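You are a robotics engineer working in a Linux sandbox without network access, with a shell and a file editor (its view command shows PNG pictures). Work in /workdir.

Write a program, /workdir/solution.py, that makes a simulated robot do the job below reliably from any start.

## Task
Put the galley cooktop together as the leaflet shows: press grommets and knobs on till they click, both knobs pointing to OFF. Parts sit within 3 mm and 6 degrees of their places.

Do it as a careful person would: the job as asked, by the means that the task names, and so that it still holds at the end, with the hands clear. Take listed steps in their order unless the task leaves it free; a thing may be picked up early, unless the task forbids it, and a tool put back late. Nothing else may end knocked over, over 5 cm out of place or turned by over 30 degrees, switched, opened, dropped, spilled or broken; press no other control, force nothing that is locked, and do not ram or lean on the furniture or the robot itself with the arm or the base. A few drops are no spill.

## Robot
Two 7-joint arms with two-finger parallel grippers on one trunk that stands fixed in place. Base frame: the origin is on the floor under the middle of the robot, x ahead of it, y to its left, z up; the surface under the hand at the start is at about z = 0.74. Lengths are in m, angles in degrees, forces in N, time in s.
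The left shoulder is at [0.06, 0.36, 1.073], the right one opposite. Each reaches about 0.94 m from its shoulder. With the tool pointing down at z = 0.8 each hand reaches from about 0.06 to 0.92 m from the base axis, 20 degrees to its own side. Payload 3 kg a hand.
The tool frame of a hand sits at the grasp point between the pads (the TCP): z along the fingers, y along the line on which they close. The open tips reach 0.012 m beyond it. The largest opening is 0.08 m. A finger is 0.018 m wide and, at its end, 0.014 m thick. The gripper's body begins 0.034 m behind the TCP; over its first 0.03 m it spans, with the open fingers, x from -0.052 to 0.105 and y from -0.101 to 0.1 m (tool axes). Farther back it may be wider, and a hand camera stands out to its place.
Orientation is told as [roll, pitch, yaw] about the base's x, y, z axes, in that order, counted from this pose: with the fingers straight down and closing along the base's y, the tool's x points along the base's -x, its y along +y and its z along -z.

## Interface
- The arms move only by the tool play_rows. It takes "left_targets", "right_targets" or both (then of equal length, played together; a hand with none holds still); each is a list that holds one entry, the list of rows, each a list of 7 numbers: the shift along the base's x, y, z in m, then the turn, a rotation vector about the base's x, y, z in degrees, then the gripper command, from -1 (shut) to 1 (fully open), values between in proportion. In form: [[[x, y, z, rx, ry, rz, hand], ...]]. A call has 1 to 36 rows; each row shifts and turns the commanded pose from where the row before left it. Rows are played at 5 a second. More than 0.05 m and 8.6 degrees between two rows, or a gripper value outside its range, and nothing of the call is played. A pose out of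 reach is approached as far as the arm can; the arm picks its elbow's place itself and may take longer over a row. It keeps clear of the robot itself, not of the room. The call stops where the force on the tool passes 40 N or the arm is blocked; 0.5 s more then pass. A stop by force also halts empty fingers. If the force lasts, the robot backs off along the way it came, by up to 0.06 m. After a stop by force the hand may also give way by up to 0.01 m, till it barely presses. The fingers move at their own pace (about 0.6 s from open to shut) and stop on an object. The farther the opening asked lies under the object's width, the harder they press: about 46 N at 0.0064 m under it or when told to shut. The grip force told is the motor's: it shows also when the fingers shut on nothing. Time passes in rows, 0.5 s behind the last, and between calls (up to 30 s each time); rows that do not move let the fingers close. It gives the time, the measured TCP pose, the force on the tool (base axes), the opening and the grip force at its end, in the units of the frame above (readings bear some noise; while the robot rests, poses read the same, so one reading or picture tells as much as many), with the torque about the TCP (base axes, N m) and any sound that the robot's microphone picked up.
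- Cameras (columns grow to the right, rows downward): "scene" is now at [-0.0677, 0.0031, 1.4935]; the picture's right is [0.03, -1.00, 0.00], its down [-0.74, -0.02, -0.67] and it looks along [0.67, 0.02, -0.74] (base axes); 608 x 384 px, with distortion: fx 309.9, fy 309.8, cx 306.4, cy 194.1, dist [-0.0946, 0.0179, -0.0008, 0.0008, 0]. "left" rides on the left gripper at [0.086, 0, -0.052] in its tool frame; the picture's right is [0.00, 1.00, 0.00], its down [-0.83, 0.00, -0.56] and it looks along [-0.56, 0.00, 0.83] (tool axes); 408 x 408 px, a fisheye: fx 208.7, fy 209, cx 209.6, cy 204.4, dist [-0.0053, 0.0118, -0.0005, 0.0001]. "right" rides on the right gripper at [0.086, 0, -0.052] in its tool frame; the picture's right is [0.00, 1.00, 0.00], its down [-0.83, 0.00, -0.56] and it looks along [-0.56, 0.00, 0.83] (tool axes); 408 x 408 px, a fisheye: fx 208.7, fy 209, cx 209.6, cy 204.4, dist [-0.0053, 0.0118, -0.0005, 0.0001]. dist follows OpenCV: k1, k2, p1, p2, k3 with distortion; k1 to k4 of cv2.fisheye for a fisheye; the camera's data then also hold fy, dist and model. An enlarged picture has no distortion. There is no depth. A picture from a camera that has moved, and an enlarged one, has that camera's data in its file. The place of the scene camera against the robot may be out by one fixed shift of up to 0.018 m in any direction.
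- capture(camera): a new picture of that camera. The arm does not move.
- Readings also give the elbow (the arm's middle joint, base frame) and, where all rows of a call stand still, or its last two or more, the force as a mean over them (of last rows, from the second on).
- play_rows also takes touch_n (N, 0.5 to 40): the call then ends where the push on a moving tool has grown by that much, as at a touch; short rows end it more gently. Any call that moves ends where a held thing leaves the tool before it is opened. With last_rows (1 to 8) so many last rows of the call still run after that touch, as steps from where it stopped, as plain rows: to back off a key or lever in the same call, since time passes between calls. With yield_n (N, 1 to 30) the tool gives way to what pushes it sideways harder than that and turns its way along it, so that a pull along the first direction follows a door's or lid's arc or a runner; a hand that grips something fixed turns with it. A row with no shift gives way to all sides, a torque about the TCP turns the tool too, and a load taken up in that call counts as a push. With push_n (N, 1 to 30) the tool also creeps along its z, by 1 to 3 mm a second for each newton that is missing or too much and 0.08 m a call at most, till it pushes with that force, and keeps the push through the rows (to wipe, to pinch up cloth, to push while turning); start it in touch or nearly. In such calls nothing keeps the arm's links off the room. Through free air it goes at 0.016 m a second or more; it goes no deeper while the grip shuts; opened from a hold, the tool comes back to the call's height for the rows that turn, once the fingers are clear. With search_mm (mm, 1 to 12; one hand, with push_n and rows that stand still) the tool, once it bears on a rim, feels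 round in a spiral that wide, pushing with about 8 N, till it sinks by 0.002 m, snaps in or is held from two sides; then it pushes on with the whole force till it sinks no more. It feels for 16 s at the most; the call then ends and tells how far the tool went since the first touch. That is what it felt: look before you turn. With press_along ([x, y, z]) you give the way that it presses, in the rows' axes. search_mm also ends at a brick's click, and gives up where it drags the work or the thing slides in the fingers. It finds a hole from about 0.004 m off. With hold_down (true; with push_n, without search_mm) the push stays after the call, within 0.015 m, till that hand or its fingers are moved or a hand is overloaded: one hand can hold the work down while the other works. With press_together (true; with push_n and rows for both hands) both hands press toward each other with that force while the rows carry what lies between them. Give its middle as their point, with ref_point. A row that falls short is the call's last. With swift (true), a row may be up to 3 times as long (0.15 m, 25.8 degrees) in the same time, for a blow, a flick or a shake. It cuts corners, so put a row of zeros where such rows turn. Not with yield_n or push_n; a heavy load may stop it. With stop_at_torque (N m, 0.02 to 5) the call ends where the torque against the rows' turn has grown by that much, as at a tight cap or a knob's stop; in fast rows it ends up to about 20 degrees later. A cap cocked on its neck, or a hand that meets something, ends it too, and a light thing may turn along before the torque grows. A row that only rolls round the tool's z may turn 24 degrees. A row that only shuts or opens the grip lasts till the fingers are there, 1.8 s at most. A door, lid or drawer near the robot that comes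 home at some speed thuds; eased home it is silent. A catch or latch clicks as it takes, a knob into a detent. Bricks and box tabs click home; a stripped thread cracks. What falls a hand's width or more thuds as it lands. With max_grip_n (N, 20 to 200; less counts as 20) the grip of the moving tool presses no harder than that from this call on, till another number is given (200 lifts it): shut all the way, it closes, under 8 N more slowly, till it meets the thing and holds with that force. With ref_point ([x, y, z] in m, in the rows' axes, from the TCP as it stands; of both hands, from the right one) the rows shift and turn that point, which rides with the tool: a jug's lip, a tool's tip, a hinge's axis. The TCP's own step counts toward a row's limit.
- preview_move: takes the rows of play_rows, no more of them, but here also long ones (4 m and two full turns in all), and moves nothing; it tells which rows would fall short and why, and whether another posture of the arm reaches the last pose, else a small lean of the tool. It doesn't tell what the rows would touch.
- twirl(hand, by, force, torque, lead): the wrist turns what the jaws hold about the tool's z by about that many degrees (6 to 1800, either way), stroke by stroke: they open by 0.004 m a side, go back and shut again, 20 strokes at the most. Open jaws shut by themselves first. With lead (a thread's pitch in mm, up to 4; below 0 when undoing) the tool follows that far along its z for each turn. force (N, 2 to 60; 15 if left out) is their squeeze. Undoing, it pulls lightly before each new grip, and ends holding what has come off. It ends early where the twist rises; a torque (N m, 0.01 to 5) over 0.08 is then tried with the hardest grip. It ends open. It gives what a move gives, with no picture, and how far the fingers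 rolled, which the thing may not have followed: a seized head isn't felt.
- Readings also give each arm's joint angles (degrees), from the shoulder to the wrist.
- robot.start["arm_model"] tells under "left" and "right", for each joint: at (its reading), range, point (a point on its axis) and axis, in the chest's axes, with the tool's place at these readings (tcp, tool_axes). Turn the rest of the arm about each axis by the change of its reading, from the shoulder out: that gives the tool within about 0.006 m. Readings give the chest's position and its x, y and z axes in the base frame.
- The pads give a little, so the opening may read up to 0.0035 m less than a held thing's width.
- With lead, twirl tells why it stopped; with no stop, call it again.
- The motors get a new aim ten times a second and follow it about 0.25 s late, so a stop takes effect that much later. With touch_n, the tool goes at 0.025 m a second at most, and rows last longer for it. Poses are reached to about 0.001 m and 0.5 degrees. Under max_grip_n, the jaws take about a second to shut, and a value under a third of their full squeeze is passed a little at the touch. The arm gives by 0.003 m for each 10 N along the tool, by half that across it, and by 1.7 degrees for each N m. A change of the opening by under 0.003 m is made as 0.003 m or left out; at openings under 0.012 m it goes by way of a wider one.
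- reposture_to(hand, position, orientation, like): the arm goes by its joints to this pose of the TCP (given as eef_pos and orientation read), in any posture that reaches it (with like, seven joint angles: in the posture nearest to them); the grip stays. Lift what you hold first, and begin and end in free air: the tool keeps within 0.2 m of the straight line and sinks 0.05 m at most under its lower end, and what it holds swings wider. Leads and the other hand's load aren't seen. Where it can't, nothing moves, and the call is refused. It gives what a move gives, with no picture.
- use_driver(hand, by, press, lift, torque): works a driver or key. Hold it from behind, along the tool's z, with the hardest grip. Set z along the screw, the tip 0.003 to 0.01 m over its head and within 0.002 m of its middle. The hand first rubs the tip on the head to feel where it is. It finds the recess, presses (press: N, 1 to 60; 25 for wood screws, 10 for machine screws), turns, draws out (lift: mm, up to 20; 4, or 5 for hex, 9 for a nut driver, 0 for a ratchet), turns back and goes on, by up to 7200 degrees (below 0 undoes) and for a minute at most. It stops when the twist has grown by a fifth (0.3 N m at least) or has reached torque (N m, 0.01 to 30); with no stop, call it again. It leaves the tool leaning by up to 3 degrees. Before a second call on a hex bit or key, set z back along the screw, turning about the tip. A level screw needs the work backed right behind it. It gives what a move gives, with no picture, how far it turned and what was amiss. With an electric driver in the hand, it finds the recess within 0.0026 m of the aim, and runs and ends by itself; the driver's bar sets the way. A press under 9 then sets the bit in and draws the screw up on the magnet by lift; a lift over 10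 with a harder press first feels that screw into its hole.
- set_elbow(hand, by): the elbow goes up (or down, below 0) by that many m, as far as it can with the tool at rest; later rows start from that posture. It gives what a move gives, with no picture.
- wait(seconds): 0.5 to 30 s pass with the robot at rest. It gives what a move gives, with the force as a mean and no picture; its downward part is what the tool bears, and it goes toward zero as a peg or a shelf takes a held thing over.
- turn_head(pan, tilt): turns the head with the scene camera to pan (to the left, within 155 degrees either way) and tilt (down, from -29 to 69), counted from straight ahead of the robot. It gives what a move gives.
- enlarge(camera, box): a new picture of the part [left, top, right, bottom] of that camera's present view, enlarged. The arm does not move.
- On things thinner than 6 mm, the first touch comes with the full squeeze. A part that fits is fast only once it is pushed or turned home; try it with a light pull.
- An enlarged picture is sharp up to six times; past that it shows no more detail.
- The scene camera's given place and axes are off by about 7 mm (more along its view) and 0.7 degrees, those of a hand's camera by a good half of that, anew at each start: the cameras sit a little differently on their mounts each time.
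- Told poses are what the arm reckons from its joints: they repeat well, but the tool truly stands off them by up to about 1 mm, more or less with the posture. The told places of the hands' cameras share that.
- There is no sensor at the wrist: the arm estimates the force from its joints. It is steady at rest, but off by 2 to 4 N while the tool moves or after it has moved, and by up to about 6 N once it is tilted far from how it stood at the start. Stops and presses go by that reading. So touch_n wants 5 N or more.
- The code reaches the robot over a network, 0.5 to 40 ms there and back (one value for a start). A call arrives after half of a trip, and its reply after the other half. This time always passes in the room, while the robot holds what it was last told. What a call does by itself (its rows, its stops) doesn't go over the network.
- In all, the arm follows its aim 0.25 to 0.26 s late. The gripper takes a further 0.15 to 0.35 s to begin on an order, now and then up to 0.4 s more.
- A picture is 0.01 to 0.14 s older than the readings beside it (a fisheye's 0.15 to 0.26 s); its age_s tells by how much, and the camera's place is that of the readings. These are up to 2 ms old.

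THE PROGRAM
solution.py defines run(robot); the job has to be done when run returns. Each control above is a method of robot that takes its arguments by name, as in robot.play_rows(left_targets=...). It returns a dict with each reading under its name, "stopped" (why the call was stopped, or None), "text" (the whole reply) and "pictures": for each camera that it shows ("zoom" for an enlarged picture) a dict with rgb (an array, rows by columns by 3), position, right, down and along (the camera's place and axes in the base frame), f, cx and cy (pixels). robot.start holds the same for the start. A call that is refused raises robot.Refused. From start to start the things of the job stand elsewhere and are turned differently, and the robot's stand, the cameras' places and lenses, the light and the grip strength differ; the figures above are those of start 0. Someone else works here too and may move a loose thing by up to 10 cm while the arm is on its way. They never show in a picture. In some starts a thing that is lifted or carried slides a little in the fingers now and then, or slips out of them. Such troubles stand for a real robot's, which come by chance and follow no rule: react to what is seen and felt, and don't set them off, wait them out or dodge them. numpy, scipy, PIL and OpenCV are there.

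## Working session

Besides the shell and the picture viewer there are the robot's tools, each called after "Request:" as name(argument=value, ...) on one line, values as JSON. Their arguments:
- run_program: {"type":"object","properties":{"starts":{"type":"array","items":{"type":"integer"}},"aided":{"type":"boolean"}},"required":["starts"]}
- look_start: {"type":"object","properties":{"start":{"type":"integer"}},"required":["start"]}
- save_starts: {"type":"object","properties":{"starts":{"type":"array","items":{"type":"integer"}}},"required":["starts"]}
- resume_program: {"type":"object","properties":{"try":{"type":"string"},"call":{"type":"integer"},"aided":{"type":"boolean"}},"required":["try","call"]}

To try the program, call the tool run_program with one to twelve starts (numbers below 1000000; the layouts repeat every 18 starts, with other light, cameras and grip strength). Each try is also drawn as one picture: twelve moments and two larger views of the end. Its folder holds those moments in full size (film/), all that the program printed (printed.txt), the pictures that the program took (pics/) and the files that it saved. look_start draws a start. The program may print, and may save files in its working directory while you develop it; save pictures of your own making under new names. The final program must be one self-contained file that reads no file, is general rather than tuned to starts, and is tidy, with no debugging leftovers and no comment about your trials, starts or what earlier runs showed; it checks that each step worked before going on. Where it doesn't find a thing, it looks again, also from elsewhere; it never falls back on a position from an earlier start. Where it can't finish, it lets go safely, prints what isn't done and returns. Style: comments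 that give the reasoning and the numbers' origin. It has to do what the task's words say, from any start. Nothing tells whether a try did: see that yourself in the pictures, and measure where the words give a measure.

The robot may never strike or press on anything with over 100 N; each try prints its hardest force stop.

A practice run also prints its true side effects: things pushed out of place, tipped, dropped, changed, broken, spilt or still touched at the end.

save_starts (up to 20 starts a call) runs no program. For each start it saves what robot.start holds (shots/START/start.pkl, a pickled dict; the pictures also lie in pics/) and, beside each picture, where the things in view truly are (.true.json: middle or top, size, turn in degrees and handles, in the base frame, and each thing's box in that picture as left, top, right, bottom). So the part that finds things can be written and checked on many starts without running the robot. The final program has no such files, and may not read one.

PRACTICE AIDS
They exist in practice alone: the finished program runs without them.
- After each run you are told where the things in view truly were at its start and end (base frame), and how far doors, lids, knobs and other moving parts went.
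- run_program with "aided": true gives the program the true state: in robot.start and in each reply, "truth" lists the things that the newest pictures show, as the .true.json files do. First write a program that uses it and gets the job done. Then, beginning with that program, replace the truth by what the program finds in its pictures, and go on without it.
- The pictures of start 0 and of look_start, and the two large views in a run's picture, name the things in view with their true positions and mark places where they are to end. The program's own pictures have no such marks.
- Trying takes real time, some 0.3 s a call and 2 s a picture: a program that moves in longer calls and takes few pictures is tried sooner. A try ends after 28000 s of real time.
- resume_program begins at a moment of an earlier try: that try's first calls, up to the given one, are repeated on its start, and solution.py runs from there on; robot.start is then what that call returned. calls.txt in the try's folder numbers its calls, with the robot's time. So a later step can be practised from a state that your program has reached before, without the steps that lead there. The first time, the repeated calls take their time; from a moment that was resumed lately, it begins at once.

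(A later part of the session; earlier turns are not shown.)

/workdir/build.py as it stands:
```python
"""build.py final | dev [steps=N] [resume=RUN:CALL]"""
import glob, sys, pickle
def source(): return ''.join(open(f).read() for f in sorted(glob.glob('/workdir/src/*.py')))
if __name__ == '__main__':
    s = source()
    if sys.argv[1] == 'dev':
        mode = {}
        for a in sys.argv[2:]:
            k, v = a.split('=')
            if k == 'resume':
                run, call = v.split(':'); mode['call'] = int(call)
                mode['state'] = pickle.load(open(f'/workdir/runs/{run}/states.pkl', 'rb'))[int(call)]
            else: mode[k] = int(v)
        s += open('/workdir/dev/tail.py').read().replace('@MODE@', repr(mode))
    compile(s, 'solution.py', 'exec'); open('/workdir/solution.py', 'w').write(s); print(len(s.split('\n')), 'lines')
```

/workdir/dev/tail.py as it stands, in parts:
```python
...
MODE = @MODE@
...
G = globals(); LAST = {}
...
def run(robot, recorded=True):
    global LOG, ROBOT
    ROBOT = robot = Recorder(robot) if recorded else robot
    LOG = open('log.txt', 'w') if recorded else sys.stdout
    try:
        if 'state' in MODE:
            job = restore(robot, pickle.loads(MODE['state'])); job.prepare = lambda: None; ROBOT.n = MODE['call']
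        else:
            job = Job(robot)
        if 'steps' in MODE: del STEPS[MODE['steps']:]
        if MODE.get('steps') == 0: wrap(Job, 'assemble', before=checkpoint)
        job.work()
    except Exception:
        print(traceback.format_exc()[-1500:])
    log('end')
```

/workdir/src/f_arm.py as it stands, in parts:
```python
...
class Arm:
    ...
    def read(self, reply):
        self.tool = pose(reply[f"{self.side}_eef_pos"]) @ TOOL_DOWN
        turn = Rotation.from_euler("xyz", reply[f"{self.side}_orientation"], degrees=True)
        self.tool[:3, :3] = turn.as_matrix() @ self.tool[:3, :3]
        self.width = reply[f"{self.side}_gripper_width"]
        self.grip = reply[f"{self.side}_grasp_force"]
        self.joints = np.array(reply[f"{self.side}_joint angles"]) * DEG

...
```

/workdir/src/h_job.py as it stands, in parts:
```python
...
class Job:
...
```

Request:
run_program(starts=[0,1], aided=true)

```text
start 0: the program ran to its end; ended at 63 s after 23 calls; force stops 0; side effects: none; picture: runs/010_start0/film.png
truly, at the start (base frame, m): pan support middle [0.537, 0.349, 0.772], turned -70.0 degrees; pan support middle [0.718, 0.248, 0.772], turned 27.0 degrees; large burner crown middle [0.798, -0.411, 0.754], turned 103.0 degrees; large burner disc middle [0.795, -0.292, 0.753], turned -147.0 degrees; small burner crown middle [0.443, -0.431, 0.754], turned 89.0 degrees; small burner disc middle [0.625, -0.345, 0.756], turned -90.0 degrees; knob bezel middle [0.675, -0.24, 0.753], turned -26.0 degrees; knob bezel middle [0.555, -0.34, 0.753], turned -90.0 degrees; rubber grommet middle [0.549, -0.465, 0.748], turned -172.0 degrees; rubber grommet middle [0.535, -0.224, 0.758], turned -152.0 degrees; rubber grommet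 middle [0.672, -0.38, 0.758], turned 161.0 degrees; rubber grommet middle [0.722, -0.449, 0.758], turned 83.0 degrees; cooktop knob middle [0.61, -0.262, 0.762], turned -15.0 degrees; cooktop knob middle [0.469, -0.267, 0.762], turned 141.0 degrees; cooktop body middle [0.61, -0.02, 0.783], turned -90.0 degrees; cooktop kit board middle [0.62, -0.02, 0.75], turned -90.0 degrees
truly, at the end (base frame, m): pan support middle [0.537, 0.349, 0.772], turned -70.0 degrees; pan support middle [0.718, 0.248, 0.772], turned 27.0 degrees; large burner crown middle [0.798, -0.411, 0.754], turned 103.0 degrees; large burner disc middle [0.795, -0.292, 0.753], turned -147.0 degrees; small burner crown middle [0.443, -0.431, 0.754], turned 89.0 degrees; small burner disc middle [0.625, -0.345, 0.756], turned -90.0 degrees; knob bezel middle [0.675, -0.24, 0.753], turned -26.0 degrees; knob bezel middle [0.555, -0.34, 0.753], turned -90.0 degrees; rubber grommet middle [0.549, -0.465, 0.748], turned -172.0 degrees; rubber grommet middle [0.535, -0.224, 0.758], turned -152.0 degrees; rubber grommet middle [0.672, -0.38, 0.758], turned 161.0 degrees; rubber grommet middle [0.722, -0.449, 0.758], turned 83.0 degrees; cooktop knob middle [0.61, -0.262, 0.762], turned -15.0 degrees; cooktop knob middle [0.469, -0.267, 0.762], turned 141.0 degrees
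Not fitted: grommet, grommet, grommet, grommet, large burner crown, small burner crown, large burner disc, small burner disc, pan support, pan support, bezel, bezel, knob, knob.

start 1: the program ran to its end; ended at 156 s after 52 calls; force stops 0; side effects: none; picture: runs/010_start1/film.png
truly, at the start (base frame, m): pan support middle [0.334, 0.491, 0.772], turned -94.0 degrees; pan support middle [0.553, 0.446, 0.772], turned 112.0 degrees; large burner crown middle [0.601, -0.137, 0.75], turned -148.0 degrees; large burner disc middle [0.492, -0.119, 0.756], turned 4.0 degrees; small burner crown middle [0.418, -0.123, 0.759], turned -75.0 degrees; small burner disc middle [0.425, -0.195, 0.756], turned -90.0 degrees; knob bezel middle [0.248, 0.045, 0.751], turned -91.0 degrees; knob bezel middle [0.355, -0.19, 0.753], turned -90.0 degrees; rubber grommet middle [0.257, -0.293, 0.758], turned -8.0 degrees; rubber grommet middle [0.322, -0.07, 0.758], turned 159.0 degrees; rubber grommet middle [0.44, -0.308, 0.748], turned 89.0 degrees; rubber grommet middle [0.574, -0.229, 0.758], turned -121.0 degrees; cooktop knob middle [0.272, -0.118, 0.762], turned -159.0 degrees; cooktop knob middle [0.247, -0.238, 0.759], turned 125.0 degrees; galley cooktop leaflet middle [0.763, 0.137, 0.873], turned -88.0 degrees; cooktop body middle [0.41, 0.13, 0.783], turned -90.0 degrees
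truly, at the end (base frame, m): pan support middle [0.334, 0.491, 0.772], turned -94.0 degrees; pan support middle [0.553, 0.446, 0.772], turned 112.0 degrees; large burner crown middle [0.601, -0.137, 0.75], turned -148.0 degrees; large burner disc middle [0.492, -0.119, 0.756], turned 4.0 degrees; small burner crown middle [0.418, -0.123, 0.759], turned -75.0 degrees; small burner disc middle [0.425, -0.195, 0.756], turned -90.0 degrees; knob bezel middle [0.248, 0.045, 0.751], turned -91.0 degrees; knob bezel middle [0.355, -0.19, 0.753], turned -90.0 degrees; rubber grommet middle [0.257, -0.293, 0.758], turned -8.0 degrees; rubber grommet middle [0.322, -0.07, 0.758], turned 159.0 degrees; rubber grommet middle [0.44, -0.308, 0.748], turned 89.0 degrees; rubber grommet middle [0.574, -0.229, 0.758], turned -121.0 degrees; cooktop knob middle [0.272, -0.118, 0.762], turned -159.0 degrees; cooktop knob middle [0.247, -0.238, 0.759], turned 125.0 degrees
Not fitted: grommet, grommet, grommet, grommet, large burner crown, small burner crown, large burner disc, small burner disc, pan support, pan support, bezel, bezel, knob, knob.
```

```bash
cd /workdir; cat runs/010_start0/log.txt runs/010_start1/log.txt | cut -c1-400
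```

```text
[6 9s cpu1] cooktop [601.5, 8.5, 797.0] [0.0, 0.0, 0.8]
[7 9s cpu1] leaflet [849.8, 76.6, 740.0] [0.0, -0.0, -0.6]
[13 9s cpu30] parts 
      pan support mid[522.3, 375.6, 772.7] tilt0 merit414 
      pan support mid[703.4, 277.2, 773.3] tilt0 merit404 
      bezel mid[669.4, -210.4, 753.2] tilt0 merit130 
      bezel mid[550.8, -312.0, 753.1] tilt0 merit123 
      large burner crown mid[794.9, -379.4, 754.7] tilt25 merit110 
      knob mid[463.8, -240.0, 762.2] tilt2 merit109 
      small burner crown mid[440.1, -404.9, 753.1] tilt32 merit109 
      knob mid[604.0, -233.5, 762.6] tilt1 merit92 
      grommet mid[719.4, -418.8, 758.1] tilt0 merit80 
      grommet mid[728.0, -423.4, 750.2] tilt0 merit80 
      grommet mid[529.3, -196.4, 758.0] tilt0 merit79 
      grommet mid[668.5, -350.6, 757.9] tilt0 merit79 
      small burner disc mid[620.8, -316.2, 756.7] tilt0 merit48 
   missing ['large burner disc']
[16 43s cpu30] calibrated left mount [5.3, 4.9, -1.7] [0.2, -0.3, -0.5] cooktop [612.5, -24.3, 794.8] [0.0, 0.0, 0.0]
[20 53s cpu31] calibrated right mount [1.0, 3.5, 1.1] [0.4, 0.3, -0.5] cooktop [610.7, -21.2, 797.0] [0.0, 0.0, 0.0]
[22 56s cpu33] by hand 
      pan support mid[536.4, 347.0, 772.8] tilt0 merit414 
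      pan support mid[716.1, 246.2, 773.4] tilt0 merit404 
      bezel mid[675.6, -241.0, 753.2] tilt0 merit130 
      bezel mid[555.6, -341.0, 753.1] tilt0 merit123 
      large burner crown mid[798.8, -411.6, 754.7] tilt25 merit110 
      knob mid[469.6, -267.8, 762.2] tilt2 merit109 
      small burner crown mid[443.7, -432.3, 753.1] tilt32 merit109 
      large burner disc mid[796.0, -294.4, 753.2] tilt22 merit100 
      knob mid[609.9, -263.2, 762.6] tilt1 merit92 
      grommet mid[722.8, -450.0, 758.1] tilt0 merit80 
      grommet mid[731.3, -454.7, 750.2] tilt0 merit80 
      grommet mid[535.7, -225.1, 758.1] tilt0 merit79 
      grommet mid[672.8, -381.1, 758.0] tilt0 merit79 
      small burner disc mid[625.6, -346.1, 756.8] tilt0 merit48 
   missing []
[22 56s cpu33] == advance
[23 63s cpu33] PRINT Not fitted: grommet, grommet, grommet, grommet, large burner crown, small burner crown, large burner disc, small burner disc, pan support, pan support, bezel, bezel, knob, knob.
[23 63s cpu33] end
[6 9s cpu1] cooktop [425.9, 119.9, 797.0] [0.0, 0.0, -0.0]
[7 9s cpu1] leaflet [686.8, 123.4, 740.2] [0.0, -0.0, 2.3]
[13 9s cpu25] parts 
      pan support mid[567.7, 434.5, 772.9] tilt0 merit394 
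      pan support mid[349.3, 479.6, 772.7] tilt0 merit235 
      large burner crown mid[616.7, -146.5, 750.7] tilt0 merit143 
      small burner crown mid[434.1, -133.0, 759.3] tilt0 merit128 
      knob mid[263.3, -247.4, 759.4] tilt27 merit125 
      bezel mid[370.6, -199.7, 753.6] tilt0 merit124 
      knob mid[287.5, -127.5, 762.5] tilt2 merit107 
      large burner disc mid[507.5, -129.0, 756.9] tilt0 merit74 
      grommet mid[589.8, -239.2, 757.8] tilt0 merit73 
      small burner disc mid[440.5, -204.9, 756.8] tilt0 merit70 
      grommet mid[337.6, -80.0, 758.0] tilt0 merit69 
      grommet mid[272.6, -302.7, 758.3] tilt0 merit54 
      grommet mid[455.5, -318.0, 748.2] tilt77 merit50 
   missing ['bezel']
[16 37s cpu25] calibrated left mount [-0.9, -0.6, 4.8] [0.0, 0.4, 0.2] cooktop [410.4, 130.2, 797.0] [0.0, 0.0, 0.1]
[20 47s cpu25] calibrated right mount [-0.2, 3.8, 0.4] [0.2, 0.0, 0.4] cooktop [410.2, 129.7, 796.8] [0.0, 0.0, -0.3]
[51 152s cpu69] by hand 
      pan support mid[552.7, 447.7, 772.9] tilt0 merit437 
      pan support mid[333.9, 491.8, 772.8] tilt0 merit405 
      large burner crown mid[599.8, -137.7, 750.5] tilt0 merit143 
      small burner crown mid[417.8, -123.4, 760.8] tilt10 merit130 
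      knob mid[245.8, -236.9, 759.2] tilt27 merit125 
      bezel mid[353.3, -189.7, 753.3] tilt0 merit124 
      knob mid[270.6, -117.0, 762.3] tilt2 merit107 
      large burner disc mid[491.9, -121.1, 757.8] tilt6 merit100 
      small burner disc mid[424.7, -196.8, 757.6] tilt7 merit84 
      grommet mid[572.4, -230.3, 757.6] tilt0 merit73 
      grommet mid[321.0, -69.8, 757.8] tilt0 merit69 
      grommet mid[575.9, -228.0, 745.3] tilt13 merit63 
      grommet mid[254.9, -292.2, 758.1] tilt0 merit54 
   missing ['bezel']
[51 152s cpu69] == advance
[52 156s cpu69] PRINT Not fitted: grommet, grommet, grommet, grommet, large burner crown, small burner crown, large burner disc, small burner disc, pan support, pan support, bezel, bezel, knob, knob.
[52 156s cpu69] end
```

```bash
cd /workdir; python - <<'E'
f='dev/tail.py'; s=open(f).read()
s=s.replace("""        if 'steps' in MODE: del""","""        if 'gather' in MODE:
            G['spot_parts'] = lambda *a: []
            if MODE['gather'] == 0: Job.search_by_hand = lambda j: None
        if 'steps' in MODE: del""")
open(f,'w').write(s)
E
python build.py dev steps=0 gather=0
```

```text
1792 lines
```

Request:
run_program(starts=[20,21,22,23,24,25,26,27], aided=true)

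```text
start 20: the program ran to its end; ended at 29 s after 21 calls; force stops 0; side effects: none; picture: runs/011_start20/film.png
truly, at the start (base frame, m): pan support middle [0.398, 0.46, 0.772], turned -21.0 degrees; pan support middle [0.588, 0.436, 0.772], turned 118.0 degrees; large burner crown middle [0.631, -0.278, 0.759], turned -139.0 degrees; large burner disc middle [0.631, -0.164, 0.756], turned 113.0 degrees; small burner crown middle [0.52, -0.112, 0.759], turned 25.0 degrees; small burner disc middle [0.475, -0.195, 0.756], turned -90.0 degrees; knob bezel middle [0.427, -0.101, 0.753], turned -76.0 degrees; knob bezel middle [0.405, -0.19, 0.753], turned -90.0 degrees; rubber grommet middle [0.322, -0.269, 0.758], turned 134.0 degrees; rubber grommet middle [0.402, -0.298, 0.758], turned -77.0 degrees; rubber grommet middle [0.46, -0.299, 0.758], turned 123.0 degrees; rubber grommet middle [0.53, -0.208, 0.758], turned 114.0 degrees; cooktop knob middle [0.293, 0.012, 0.758], turned -174.0 degrees; cooktop knob middle [0.296, -0.125, 0.759], turned -165.0 degrees; cooktop body middle [0.46, 0.13, 0.783], turned -90.0 degrees; cooktop kit board middle [0.47, 0.13, 0.75], turned -90.0 degrees
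truly, at the end (base frame, m): pan support middle [0.398, 0.46, 0.772], turned -21.0 degrees; pan support middle [0.588, 0.436, 0.772], turned 118.0 degrees; large burner crown middle [0.631, -0.278, 0.759], turned -139.0 degrees; large burner disc middle [0.631, -0.164, 0.756], turned 113.0 degrees; small burner crown middle [0.52, -0.112, 0.759], turned 25.0 degrees; small burner disc middle [0.475, -0.195, 0.756], turned -90.0 degrees; knob bezel middle [0.427, -0.101, 0.753], turned -76.0 degrees; knob bezel middle [0.405, -0.19, 0.753], turned -90.0 degrees; rubber grommet middle [0.322, -0.269, 0.758], turned 134.0 degrees; rubber grommet middle [0.402, -0.298, 0.758], turned -77.0 degrees; rubber grommet middle [0.46, -0.299, 0.758], turned 123.0 degrees; rubber grommet middle [0.53, -0.208, 0.758], turned 114.0 degrees; cooktop knob middle [0.293, 0.012, 0.758], turned -174.0 degrees; cooktop knob middle [0.296, -0.125, 0.759], turned -165.0 degrees
Not fitted: grommet, grommet, grommet, grommet, large burner crown, small burner crown, large burner disc, small burner disc, pan support, pan support, bezel, bezel, knob, knob.

start 21: the program ran to its end; ended at 30 s after 21 calls; force stops 0; side effects: none; picture: runs/011_start21/film.png
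truly, at the start (base frame, m): pan support middle [0.376, 0.409, 0.768], turned 30.0 degrees; pan support middle [0.554, 0.402, 0.772], turned 88.0 degrees; large burner crown middle [0.593, -0.284, 0.759], turned 135.0 degrees; large burner disc middle [0.644, -0.379, 0.753], turned -120.0 degrees; small burner crown middle [0.512, -0.2, 0.759], turned -124.0 degrees; small burner disc middle [0.475, -0.295, 0.756], turned -90.0 degrees; knob bezel middle [0.405, -0.205, 0.753], turned -90.0 degrees; knob bezel middle [0.405, -0.29, 0.753], turned -90.0 degrees; rubber grommet middle [0.333, -0.389, 0.758], turned -91.0 degrees; rubber grommet middle [0.409, -0.419, 0.748], turned -28.0 degrees; rubber grommet middle [0.422, -0.334, 0.757], turned 170.0 degrees; rubber grommet middle [0.657, -0.283, 0.749], turned -168.0 degrees; cooktop knob middle [0.296, 0.102, 0.759], turned 111.0 degrees; cooktop knob middle [0.335, -0.29, 0.762], turned -125.0 degrees; cooktop body middle [0.46, 0.03, 0.783], turned -90.0 degrees; cooktop kit board middle [0.47, 0.03, 0.75], turned -90.0 degrees
truly, at the end (base frame, m): pan support middle [0.376, 0.409, 0.768], turned 30.0 degrees; pan support middle [0.554, 0.402, 0.772], turned 88.0 degrees; large burner crown middle [0.593, -0.284, 0.759], turned 135.0 degrees; large burner disc middle [0.644, -0.379, 0.753], turned -120.0 degrees; small burner crown middle [0.512, -0.2, 0.759], turned -124.0 degrees; small burner disc middle [0.475, -0.295, 0.756], turned -90.0 degrees; knob bezel middle [0.405, -0.205, 0.753], turned -90.0 degrees; knob bezel middle [0.405, -0.29, 0.753], turned -90.0 degrees; rubber grommet middle [0.333, -0.389, 0.758], turned -91.0 degrees; rubber grommet middle [0.409, -0.419, 0.748], turned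 -28.0 degrees; rubber grommet middle [0.422, -0.334, 0.757], turned 170.0 degrees; rubber grommet middle [0.657, -0.283, 0.749], turned -168.0 degrees; cooktop knob middle [0.296, 0.102, 0.759], turned 111.0 degrees; cooktop knob middle [0.335, -0.29, 0.762], turned -125.0 degrees
Not fitted: grommet, grommet, grommet, grommet, large burner crown, small burner crown, large burner disc, small burner disc, pan support, pan support, bezel, bezel, knob, knob.

start 22: the program ran to its end; ended at 29 s after 21 calls; force stops 0; side effects: none; picture: runs/011_start22/film.png
truly, at the start (base frame, m): pan support middle [0.419, 0.394, 0.772], turned -59.0 degrees; pan support middle [0.622, 0.369, 0.768], turned 80.0 degrees; large burner crown middle [0.625, -0.216, 0.759], turned 92.0 degrees; large burner disc middle [0.634, -0.303, 0.756], turned -102.0 degrees; small burner crown middle [0.506, -0.209, 0.759], turned -2.0 degrees; small burner disc middle [0.475, -0.295, 0.756], turned -90.0 degrees; knob bezel middle [0.405, -0.205, 0.753], turned -90.0 degrees; knob bezel middle [0.405, -0.29, 0.753], turned -90.0 degrees; rubber grommet middle [0.311, -0.108, 0.758], turned 96.0 degrees; rubber grommet middle [0.335, -0.306, 0.758], turned 91.0 degrees; rubber grommet middle [0.306, -0.416, 0.748], turned 177.0 degrees; rubber grommet middle [0.6, -0.373, 0.758], turned 28.0 degrees; cooktop knob middle [0.335, -0.205, 0.762], turned -40.0 degrees; cooktop knob middle [0.405, -0.411, 0.758], turned -93.0 degrees; galley cooktop leaflet middle [0.796, -0.005, 0.873], turned -85.0 degrees; cooktop body middle [0.46, 0.03, 0.783], turned -90.0 degrees
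truly, at the end (base frame, m): pan support middle [0.419, 0.394, 0.772], turned -59.0 degrees; pan support middle [0.622, 0.369, 0.768], turned 80.0 degrees; large burner crown middle [0.625, -0.216, 0.759], turned 92.0 degrees; large burner disc middle [0.634, -0.303, 0.756], turned -102.0 degrees; small burner crown middle [0.506, -0.209, 0.759], turned -2.0 degrees; small burner disc middle [0.475, -0.295, 0.756], turned -90.0 degrees; knob bezel middle [0.405, -0.205, 0.753], turned -90.0 degrees; knob bezel middle [0.405, -0.29, 0.753], turned -90.0 degrees; rubber grommet middle [0.311, -0.108, 0.758], turned 96.0 degrees; rubber grommet middle [0.335, -0.306, 0.758], turned 91.0 degrees; rubber grommet middle [0.306, -0.416, 0.748], turned 177.0 degrees; rubber grommet middle [0.6, -0.373, 0.758], turned 28.0 degrees; cooktop knob middle [0.335, -0.205, 0.762], turned -40.0 degrees; cooktop knob middle [0.405, -0.411, 0.758], turned -93.0 degrees
Not fitted: grommet, grommet, grommet, grommet, large burner crown, small burner crown, large burner disc, small burner disc, pan support, pan support, bezel, bezel, knob, knob.

start 23: the program ran to its end; ended at 29 s after 21 calls; force stops 0; side effects: none; picture: runs/011_start23/film.png
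truly, at the start (base frame, m): pan support middle [0.519, 0.386, 0.772], turned 154.0 degrees; pan support middle [0.73, 0.351, 0.772], turned 169.0 degrees; large burner crown middle [0.748, -0.332, 0.759], turned 61.0 degrees; large burner disc middle [0.735, -0.226, 0.756], turned -123.0 degrees; small burner crown middle [0.573, -0.362, 0.753], turned -27.0 degrees; small burner disc middle [0.625, -0.245, 0.756], turned -90.0 degrees; knob bezel middle [0.565, -0.125, 0.753], turned -4.0 degrees; knob bezel middle [0.554, -0.211, 0.753], turned 73.0 degrees; rubber grommet middle [0.654, -0.333, 0.758], turned 56.0 degrees; rubber grommet middle [0.551, -0.292, 0.758], turned 77.0 degrees; rubber grommet middle [0.613, -0.184, 0.758], turned -45.0 degrees; rubber grommet middle [0.83, -0.167, 0.748], turned 65.0 degrees; cooktop knob middle [0.472, -0.258, 0.762], turned -94.0 degrees; cooktop knob middle [0.447, -0.334, 0.759], turned -127.0 degrees; cooktop body middle [0.61, 0.08, 0.783], turned -90.0 degrees; cooktop kit board middle [0.62, 0.08, 0.75], turned -90.0 degrees
truly, at the end (base frame, m): pan support middle [0.519, 0.386, 0.772], turned 154.0 degrees; pan support middle [0.73, 0.351, 0.772], turned 169.0 degrees; large burner crown middle [0.748, -0.332, 0.759], turned 61.0 degrees; large burner disc middle [0.735, -0.226, 0.756], turned -123.0 degrees; small burner crown middle [0.573, -0.362, 0.753], turned -27.0 degrees; small burner disc middle [0.625, -0.245, 0.756], turned -90.0 degrees; knob bezel middle [0.565, -0.125, 0.753], turned -4.0 degrees; knob bezel middle [0.554, -0.211, 0.753], turned 73.0 degrees; rubber grommet middle [0.654, -0.333, 0.758], turned 56.0 degrees; rubber grommet middle [0.551, -0.292, 0.758], turned 77.0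 degrees; rubber grommet middle [0.613, -0.184, 0.758], turned -45.0 degrees; rubber grommet middle [0.83, -0.167, 0.748], turned 65.0 degrees; cooktop knob middle [0.472, -0.258, 0.762], turned -94.0 degrees; cooktop knob middle [0.447, -0.334, 0.759], turned -127.0 degrees
Not fitted: grommet, grommet, grommet, grommet, large burner crown, small burner crown, large burner disc, small burner disc, pan support, pan support, bezel, bezel, knob, knob.

start 24: the program ran to its end; ended at 30 s after 21 calls; force stops 0; side effects: none; picture: runs/011_start24/film.png
truly, at the start (base frame, m): pan support middle [0.33, 0.389, 0.768], turned -56.0 degrees; pan support middle [0.509, 0.368, 0.772], turned 24.0 degrees; large burner crown middle [0.538, -0.389, 0.759], turned -9.0 degrees; large burner disc middle [0.504, -0.199, 0.756], turned -24.0 degrees; small burner crown middle [0.425, -0.205, 0.759], turned -90.0 degrees; small burner disc middle [0.425, -0.295, 0.756], turned -90.0 degrees; knob bezel middle [0.248, -0.035, 0.751], turned -84.0 degrees; knob bezel middle [0.434, -0.405, 0.751], turned -127.0 degrees; rubber grommet middle [0.339, -0.348, 0.758], turned -45.0 degrees; rubber grommet middle [0.376, -0.399, 0.758], turned 95.0 degrees; rubber grommet middle [0.258, -0.214, 0.758], turned 80.0 degrees; rubber grommet middle [0.566, -0.283, 0.758], turned 122.0 degrees; cooktop knob middle [0.339, -0.197, 0.762], turned 96.0 degrees; cooktop knob middle [0.28, -0.328, 0.762], turned -45.0 degrees; cooktop body middle [0.41, 0.03, 0.783], turned -90.0 degrees; cooktop kit board middle [0.42, 0.03, 0.75], turned -90.0 degrees
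truly, at the end (base frame, m): pan support middle [0.33, 0.389, 0.768], turned -56.0 degrees; pan support middle [0.509, 0.368, 0.772], turned 24.0 degrees; large burner crown middle [0.538, -0.389, 0.759], turned -9.0 degrees; large burner disc middle [0.504, -0.199, 0.756], turned -24.0 degrees; small burner crown middle [0.425, -0.205, 0.759], turned -90.0 degrees; small burner disc middle [0.425, -0.295, 0.756], turned -90.0 degrees; knob bezel middle [0.248, -0.035, 0.751], turned -84.0 degrees; knob bezel middle [0.434, -0.405, 0.751], turned -127.0 degrees; rubber grommet middle [0.339, -0.348, 0.758], turned -45.0 degrees; rubber grommet middle [0.376, -0.399, 0.758], turned 95.0 degrees; rubber grommet middle [0.258, -0.214, 0.758], turned 80.0 degrees; rubber grommet middle [0.566, -0.283, 0.758], turned 122.0 degrees; cooktop knob middle [0.339, -0.197, 0.762], turned 96.0 degrees; cooktop knob middle [0.28, -0.328, 0.762], turned -45.0 degrees
Not fitted: grommet, grommet, grommet, grommet, large burner crown, small burner crown, large burner disc, small burner disc, pan support, pan support, bezel, bezel, knob, knob.

start 25: the program ran to its end; ended at 28 s after 21 calls; force stops 0; side effects: none; picture: runs/011_start25/film.png
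truly, at the start (base frame, m): pan support middle [0.479, 0.415, 0.772], turned -43.0 degrees; pan support middle [0.679, 0.411, 0.768], turned -31.0 degrees; large burner crown middle [0.61, -0.155, 0.759], turned -90.0 degrees; large burner disc middle [0.698, -0.223, 0.752], turned 160.0 degrees; small burner crown middle [0.525, -0.155, 0.759], turned -90.0 degrees; small burner disc middle [0.525, -0.245, 0.756], turned -90.0 degrees; knob bezel middle [0.455, -0.155, 0.753], turned -90.0 degrees; knob bezel middle [0.417, -0.354, 0.752], turned 66.0 degrees; rubber grommet middle [0.406, -0.145, 0.758], turned -50.0 degrees; rubber grommet middle [0.356, -0.312, 0.758], turned -112.0 degrees; rubber grommet middle [0.572, -0.34, 0.758], turned 102.0 degrees; rubber grommet middle [0.633, -0.262, 0.758], turned -111.0 degrees; cooktop knob middle [0.496, -0.362, 0.758], turned -37.0 degrees; cooktop knob middle [0.44, -0.236, 0.762], turned 24.0 degrees; galley cooktop leaflet middle [0.809, 0.057, 0.873], turned -91.0 degrees; cooktop body middle [0.51, 0.08, 0.783], turned -90.0 degrees
truly, at the end (base frame, m): pan support middle [0.479, 0.415, 0.772], turned -43.0 degrees; pan support middle [0.679, 0.411, 0.768], turned -31.0 degrees; large burner crown middle [0.61, -0.155, 0.759], turned -90.0 degrees; large burner disc middle [0.698, -0.223, 0.752], turned 160.0 degrees; small burner crown middle [0.525, -0.155, 0.759], turned -90.0 degrees; small burner disc middle [0.525, -0.245, 0.756], turned -90.0 degrees; knob bezel middle [0.455, -0.155, 0.753], turned -90.0 degrees; knob bezel middle [0.417, -0.354, 0.752], turned 66.0 degrees; rubber grommet middle [0.406, -0.145, 0.758], turned -50.0 degrees; rubber grommet middle [0.356, -0.312, 0.758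], turned -112.0 degrees; rubber grommet middle [0.572, -0.34, 0.758], turned 102.0 degrees; rubber grommet middle [0.633, -0.262, 0.758], turned -111.0 degrees; cooktop knob middle [0.496, -0.362, 0.758], turned -37.0 degrees; cooktop knob middle [0.44, -0.236, 0.762], turned 24.0 degrees
Not fitted: grommet, grommet, grommet, grommet, large burner crown, small burner crown, large burner disc, small burner disc, pan support, pan support, bezel, bezel, knob, knob.

start 26: the program ran to its end; ended at 24 s after 23 calls; force stops 0; side effects: none; picture: runs/011_start26/film.png
truly, at the start (base frame, m): pan support middle [0.379, 0.319, 0.772], turned 177.0 degrees; pan support middle [0.599, 0.293, 0.772], turned 119.0 degrees; large burner crown middle [0.613, -0.254, 0.759], turned -113.0 degrees; large burner disc middle [0.586, -0.347, 0.756], turned -169.0 degrees; small burner crown middle [0.512, -0.27, 0.759], turned -97.0 degrees; small burner disc middle [0.475, -0.345, 0.756], turned -90.0 degrees; knob bezel middle [0.405, -0.255, 0.753], turned -90.0 degrees; knob bezel middle [0.405, -0.34, 0.753], turned -90.0 degrees; rubber grommet middle [0.355, -0.415, 0.759], turned -90.0 degrees; rubber grommet middle [0.39, -0.385, 0.757], turned -174.0 degrees; rubber grommet middle [0.457, -0.462, 0.749], turned 85.0 degrees; rubber grommet middle [0.649, -0.323, 0.749], turned -81.0 degrees; cooktop knob middle [0.295, -0.02, 0.759], turned -57.0 degrees; cooktop knob middle [0.306, -0.354, 0.762], turned 121.0 degrees; cooktop body middle [0.46, -0.02, 0.783], turned -90.0 degrees; cooktop kit board middle [0.47, -0.02, 0.75], turned -90.0 degrees
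truly, at the end (base frame, m): pan support middle [0.379, 0.319, 0.772], turned 177.0 degrees; pan support middle [0.599, 0.293, 0.772], turned 119.0 degrees; large burner crown middle [0.613, -0.254, 0.759], turned -113.0 degrees; large burner disc middle [0.586, -0.347, 0.756], turned -169.0 degrees; small burner crown middle [0.512, -0.27, 0.759], turned -97.0 degrees; small burner disc middle [0.475, -0.345, 0.756], turned -90.0 degrees; knob bezel middle [0.405, -0.255, 0.753], turned -90.0 degrees; knob bezel middle [0.405, -0.34, 0.753], turned -90.0 degrees; rubber grommet middle [0.355, -0.415, 0.759], turned -90.0 degrees; rubber grommet middle [0.39, -0.385, 0.757], turned -174.0 degrees; rubber grommet middle [0.457, -0.462, 0.749], turned 85.0 degrees; rubber grommet middle [0.649, -0.323, 0.749], turned -81.0 degrees; cooktop knob middle [0.295, -0.02, 0.759], turned -57.0 degrees; cooktop knob middle [0.306, -0.354, 0.762], turned 121.0 degrees
Trying from elsewhere: the left camera doesn't show the pads and the cooktop clearly.
Trying from elsewhere: the left camera doesn't show the pads and the cooktop clearly.
Trying from elsewhere: the left camera doesn't show the pads and the cooktop clearly.
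Giving up: the left camera can't be calibrated.
Not fitted: grommet, grommet, grommet, grommet, large burner crown, small burner crown, large burner disc, small burner disc, pan support, pan support, bezel, bezel, knob, knob.

start 27: the program ran to its end; ended at 30 s after 21 calls; force stops 0; side effects: none; picture: runs/011_start27/film.png
truly, at the start (base frame, m): pan support middle [0.573, 0.517, 0.768], turned -131.0 degrees; pan support middle [0.765, 0.446, 0.772], turned -128.0 degrees; large burner crown middle [0.769, -0.119, 0.759], turned 3.0 degrees; large burner disc middle [0.826, -0.285, 0.756], turned -33.0 degrees; small burner crown middle [0.678, -0.117, 0.759], turned 37.0 degrees; small burner disc middle [0.675, -0.195, 0.756], turned -90.0 degrees; knob bezel middle [0.605, -0.105, 0.753], turned -90.0 degrees; knob bezel middle [0.605, -0.19, 0.753], turned -90.0 degrees; rubber grommet middle [0.65, -0.284, 0.758], turned -157.0 degrees; rubber grommet middle [0.522, -0.309, 0.749], turned -53.0 degrees; rubber grommet middle [0.553, -0.234, 0.757], turned 10.0 degrees; rubber grommet middle [0.832, -0.162, 0.758], turned -90.0 degrees; cooktop knob middle [0.523, -0.089, 0.762], turned 93.0 degrees; cooktop knob middle [0.494, -0.202, 0.758], turned 25.0 degrees; cooktop body middle [0.66, 0.13, 0.783], turned -90.0 degrees; cooktop kit board middle [0.67, 0.13, 0.75], turned -90.0 degrees
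truly, at the end (base frame, m): pan support middle [0.573, 0.517, 0.768], turned -131.0 degrees; pan support middle [0.765, 0.446, 0.772], turned -128.0 degrees; large burner crown middle [0.769, -0.119, 0.759], turned 3.0 degrees; large burner disc middle [0.826, -0.285, 0.756], turned -33.0 degrees; small burner crown middle [0.678, -0.117, 0.759], turned 37.0 degrees; small burner disc middle [0.675, -0.195, 0.756], turned -90.0 degrees; knob bezel middle [0.605, -0.105, 0.753], turned -90.0 degrees; knob bezel middle [0.605, -0.19, 0.753], turned -90.0 degrees; rubber grommet middle [0.65, -0.284, 0.758], turned -157.0 degrees; rubber grommet middle [0.522, -0.309, 0.749], turned -53.0 degrees; rubber grommet middle [0.553, -0.234, 0.757], turned 10.0 degrees; rubber grommet middle [0.832, -0.162, 0.758], turned -90.0 degrees; cooktop knob middle [0.523, -0.089, 0.762], turned 93.0 degrees; cooktop knob middle [0.494, -0.202, 0.758], turned 25.0 degrees
Not fitted: grommet, grommet, grommet, grommet, large burner crown, small burner crown, large burner disc, small burner disc, pan support, pan support, bezel, bezel, knob, knob.
```

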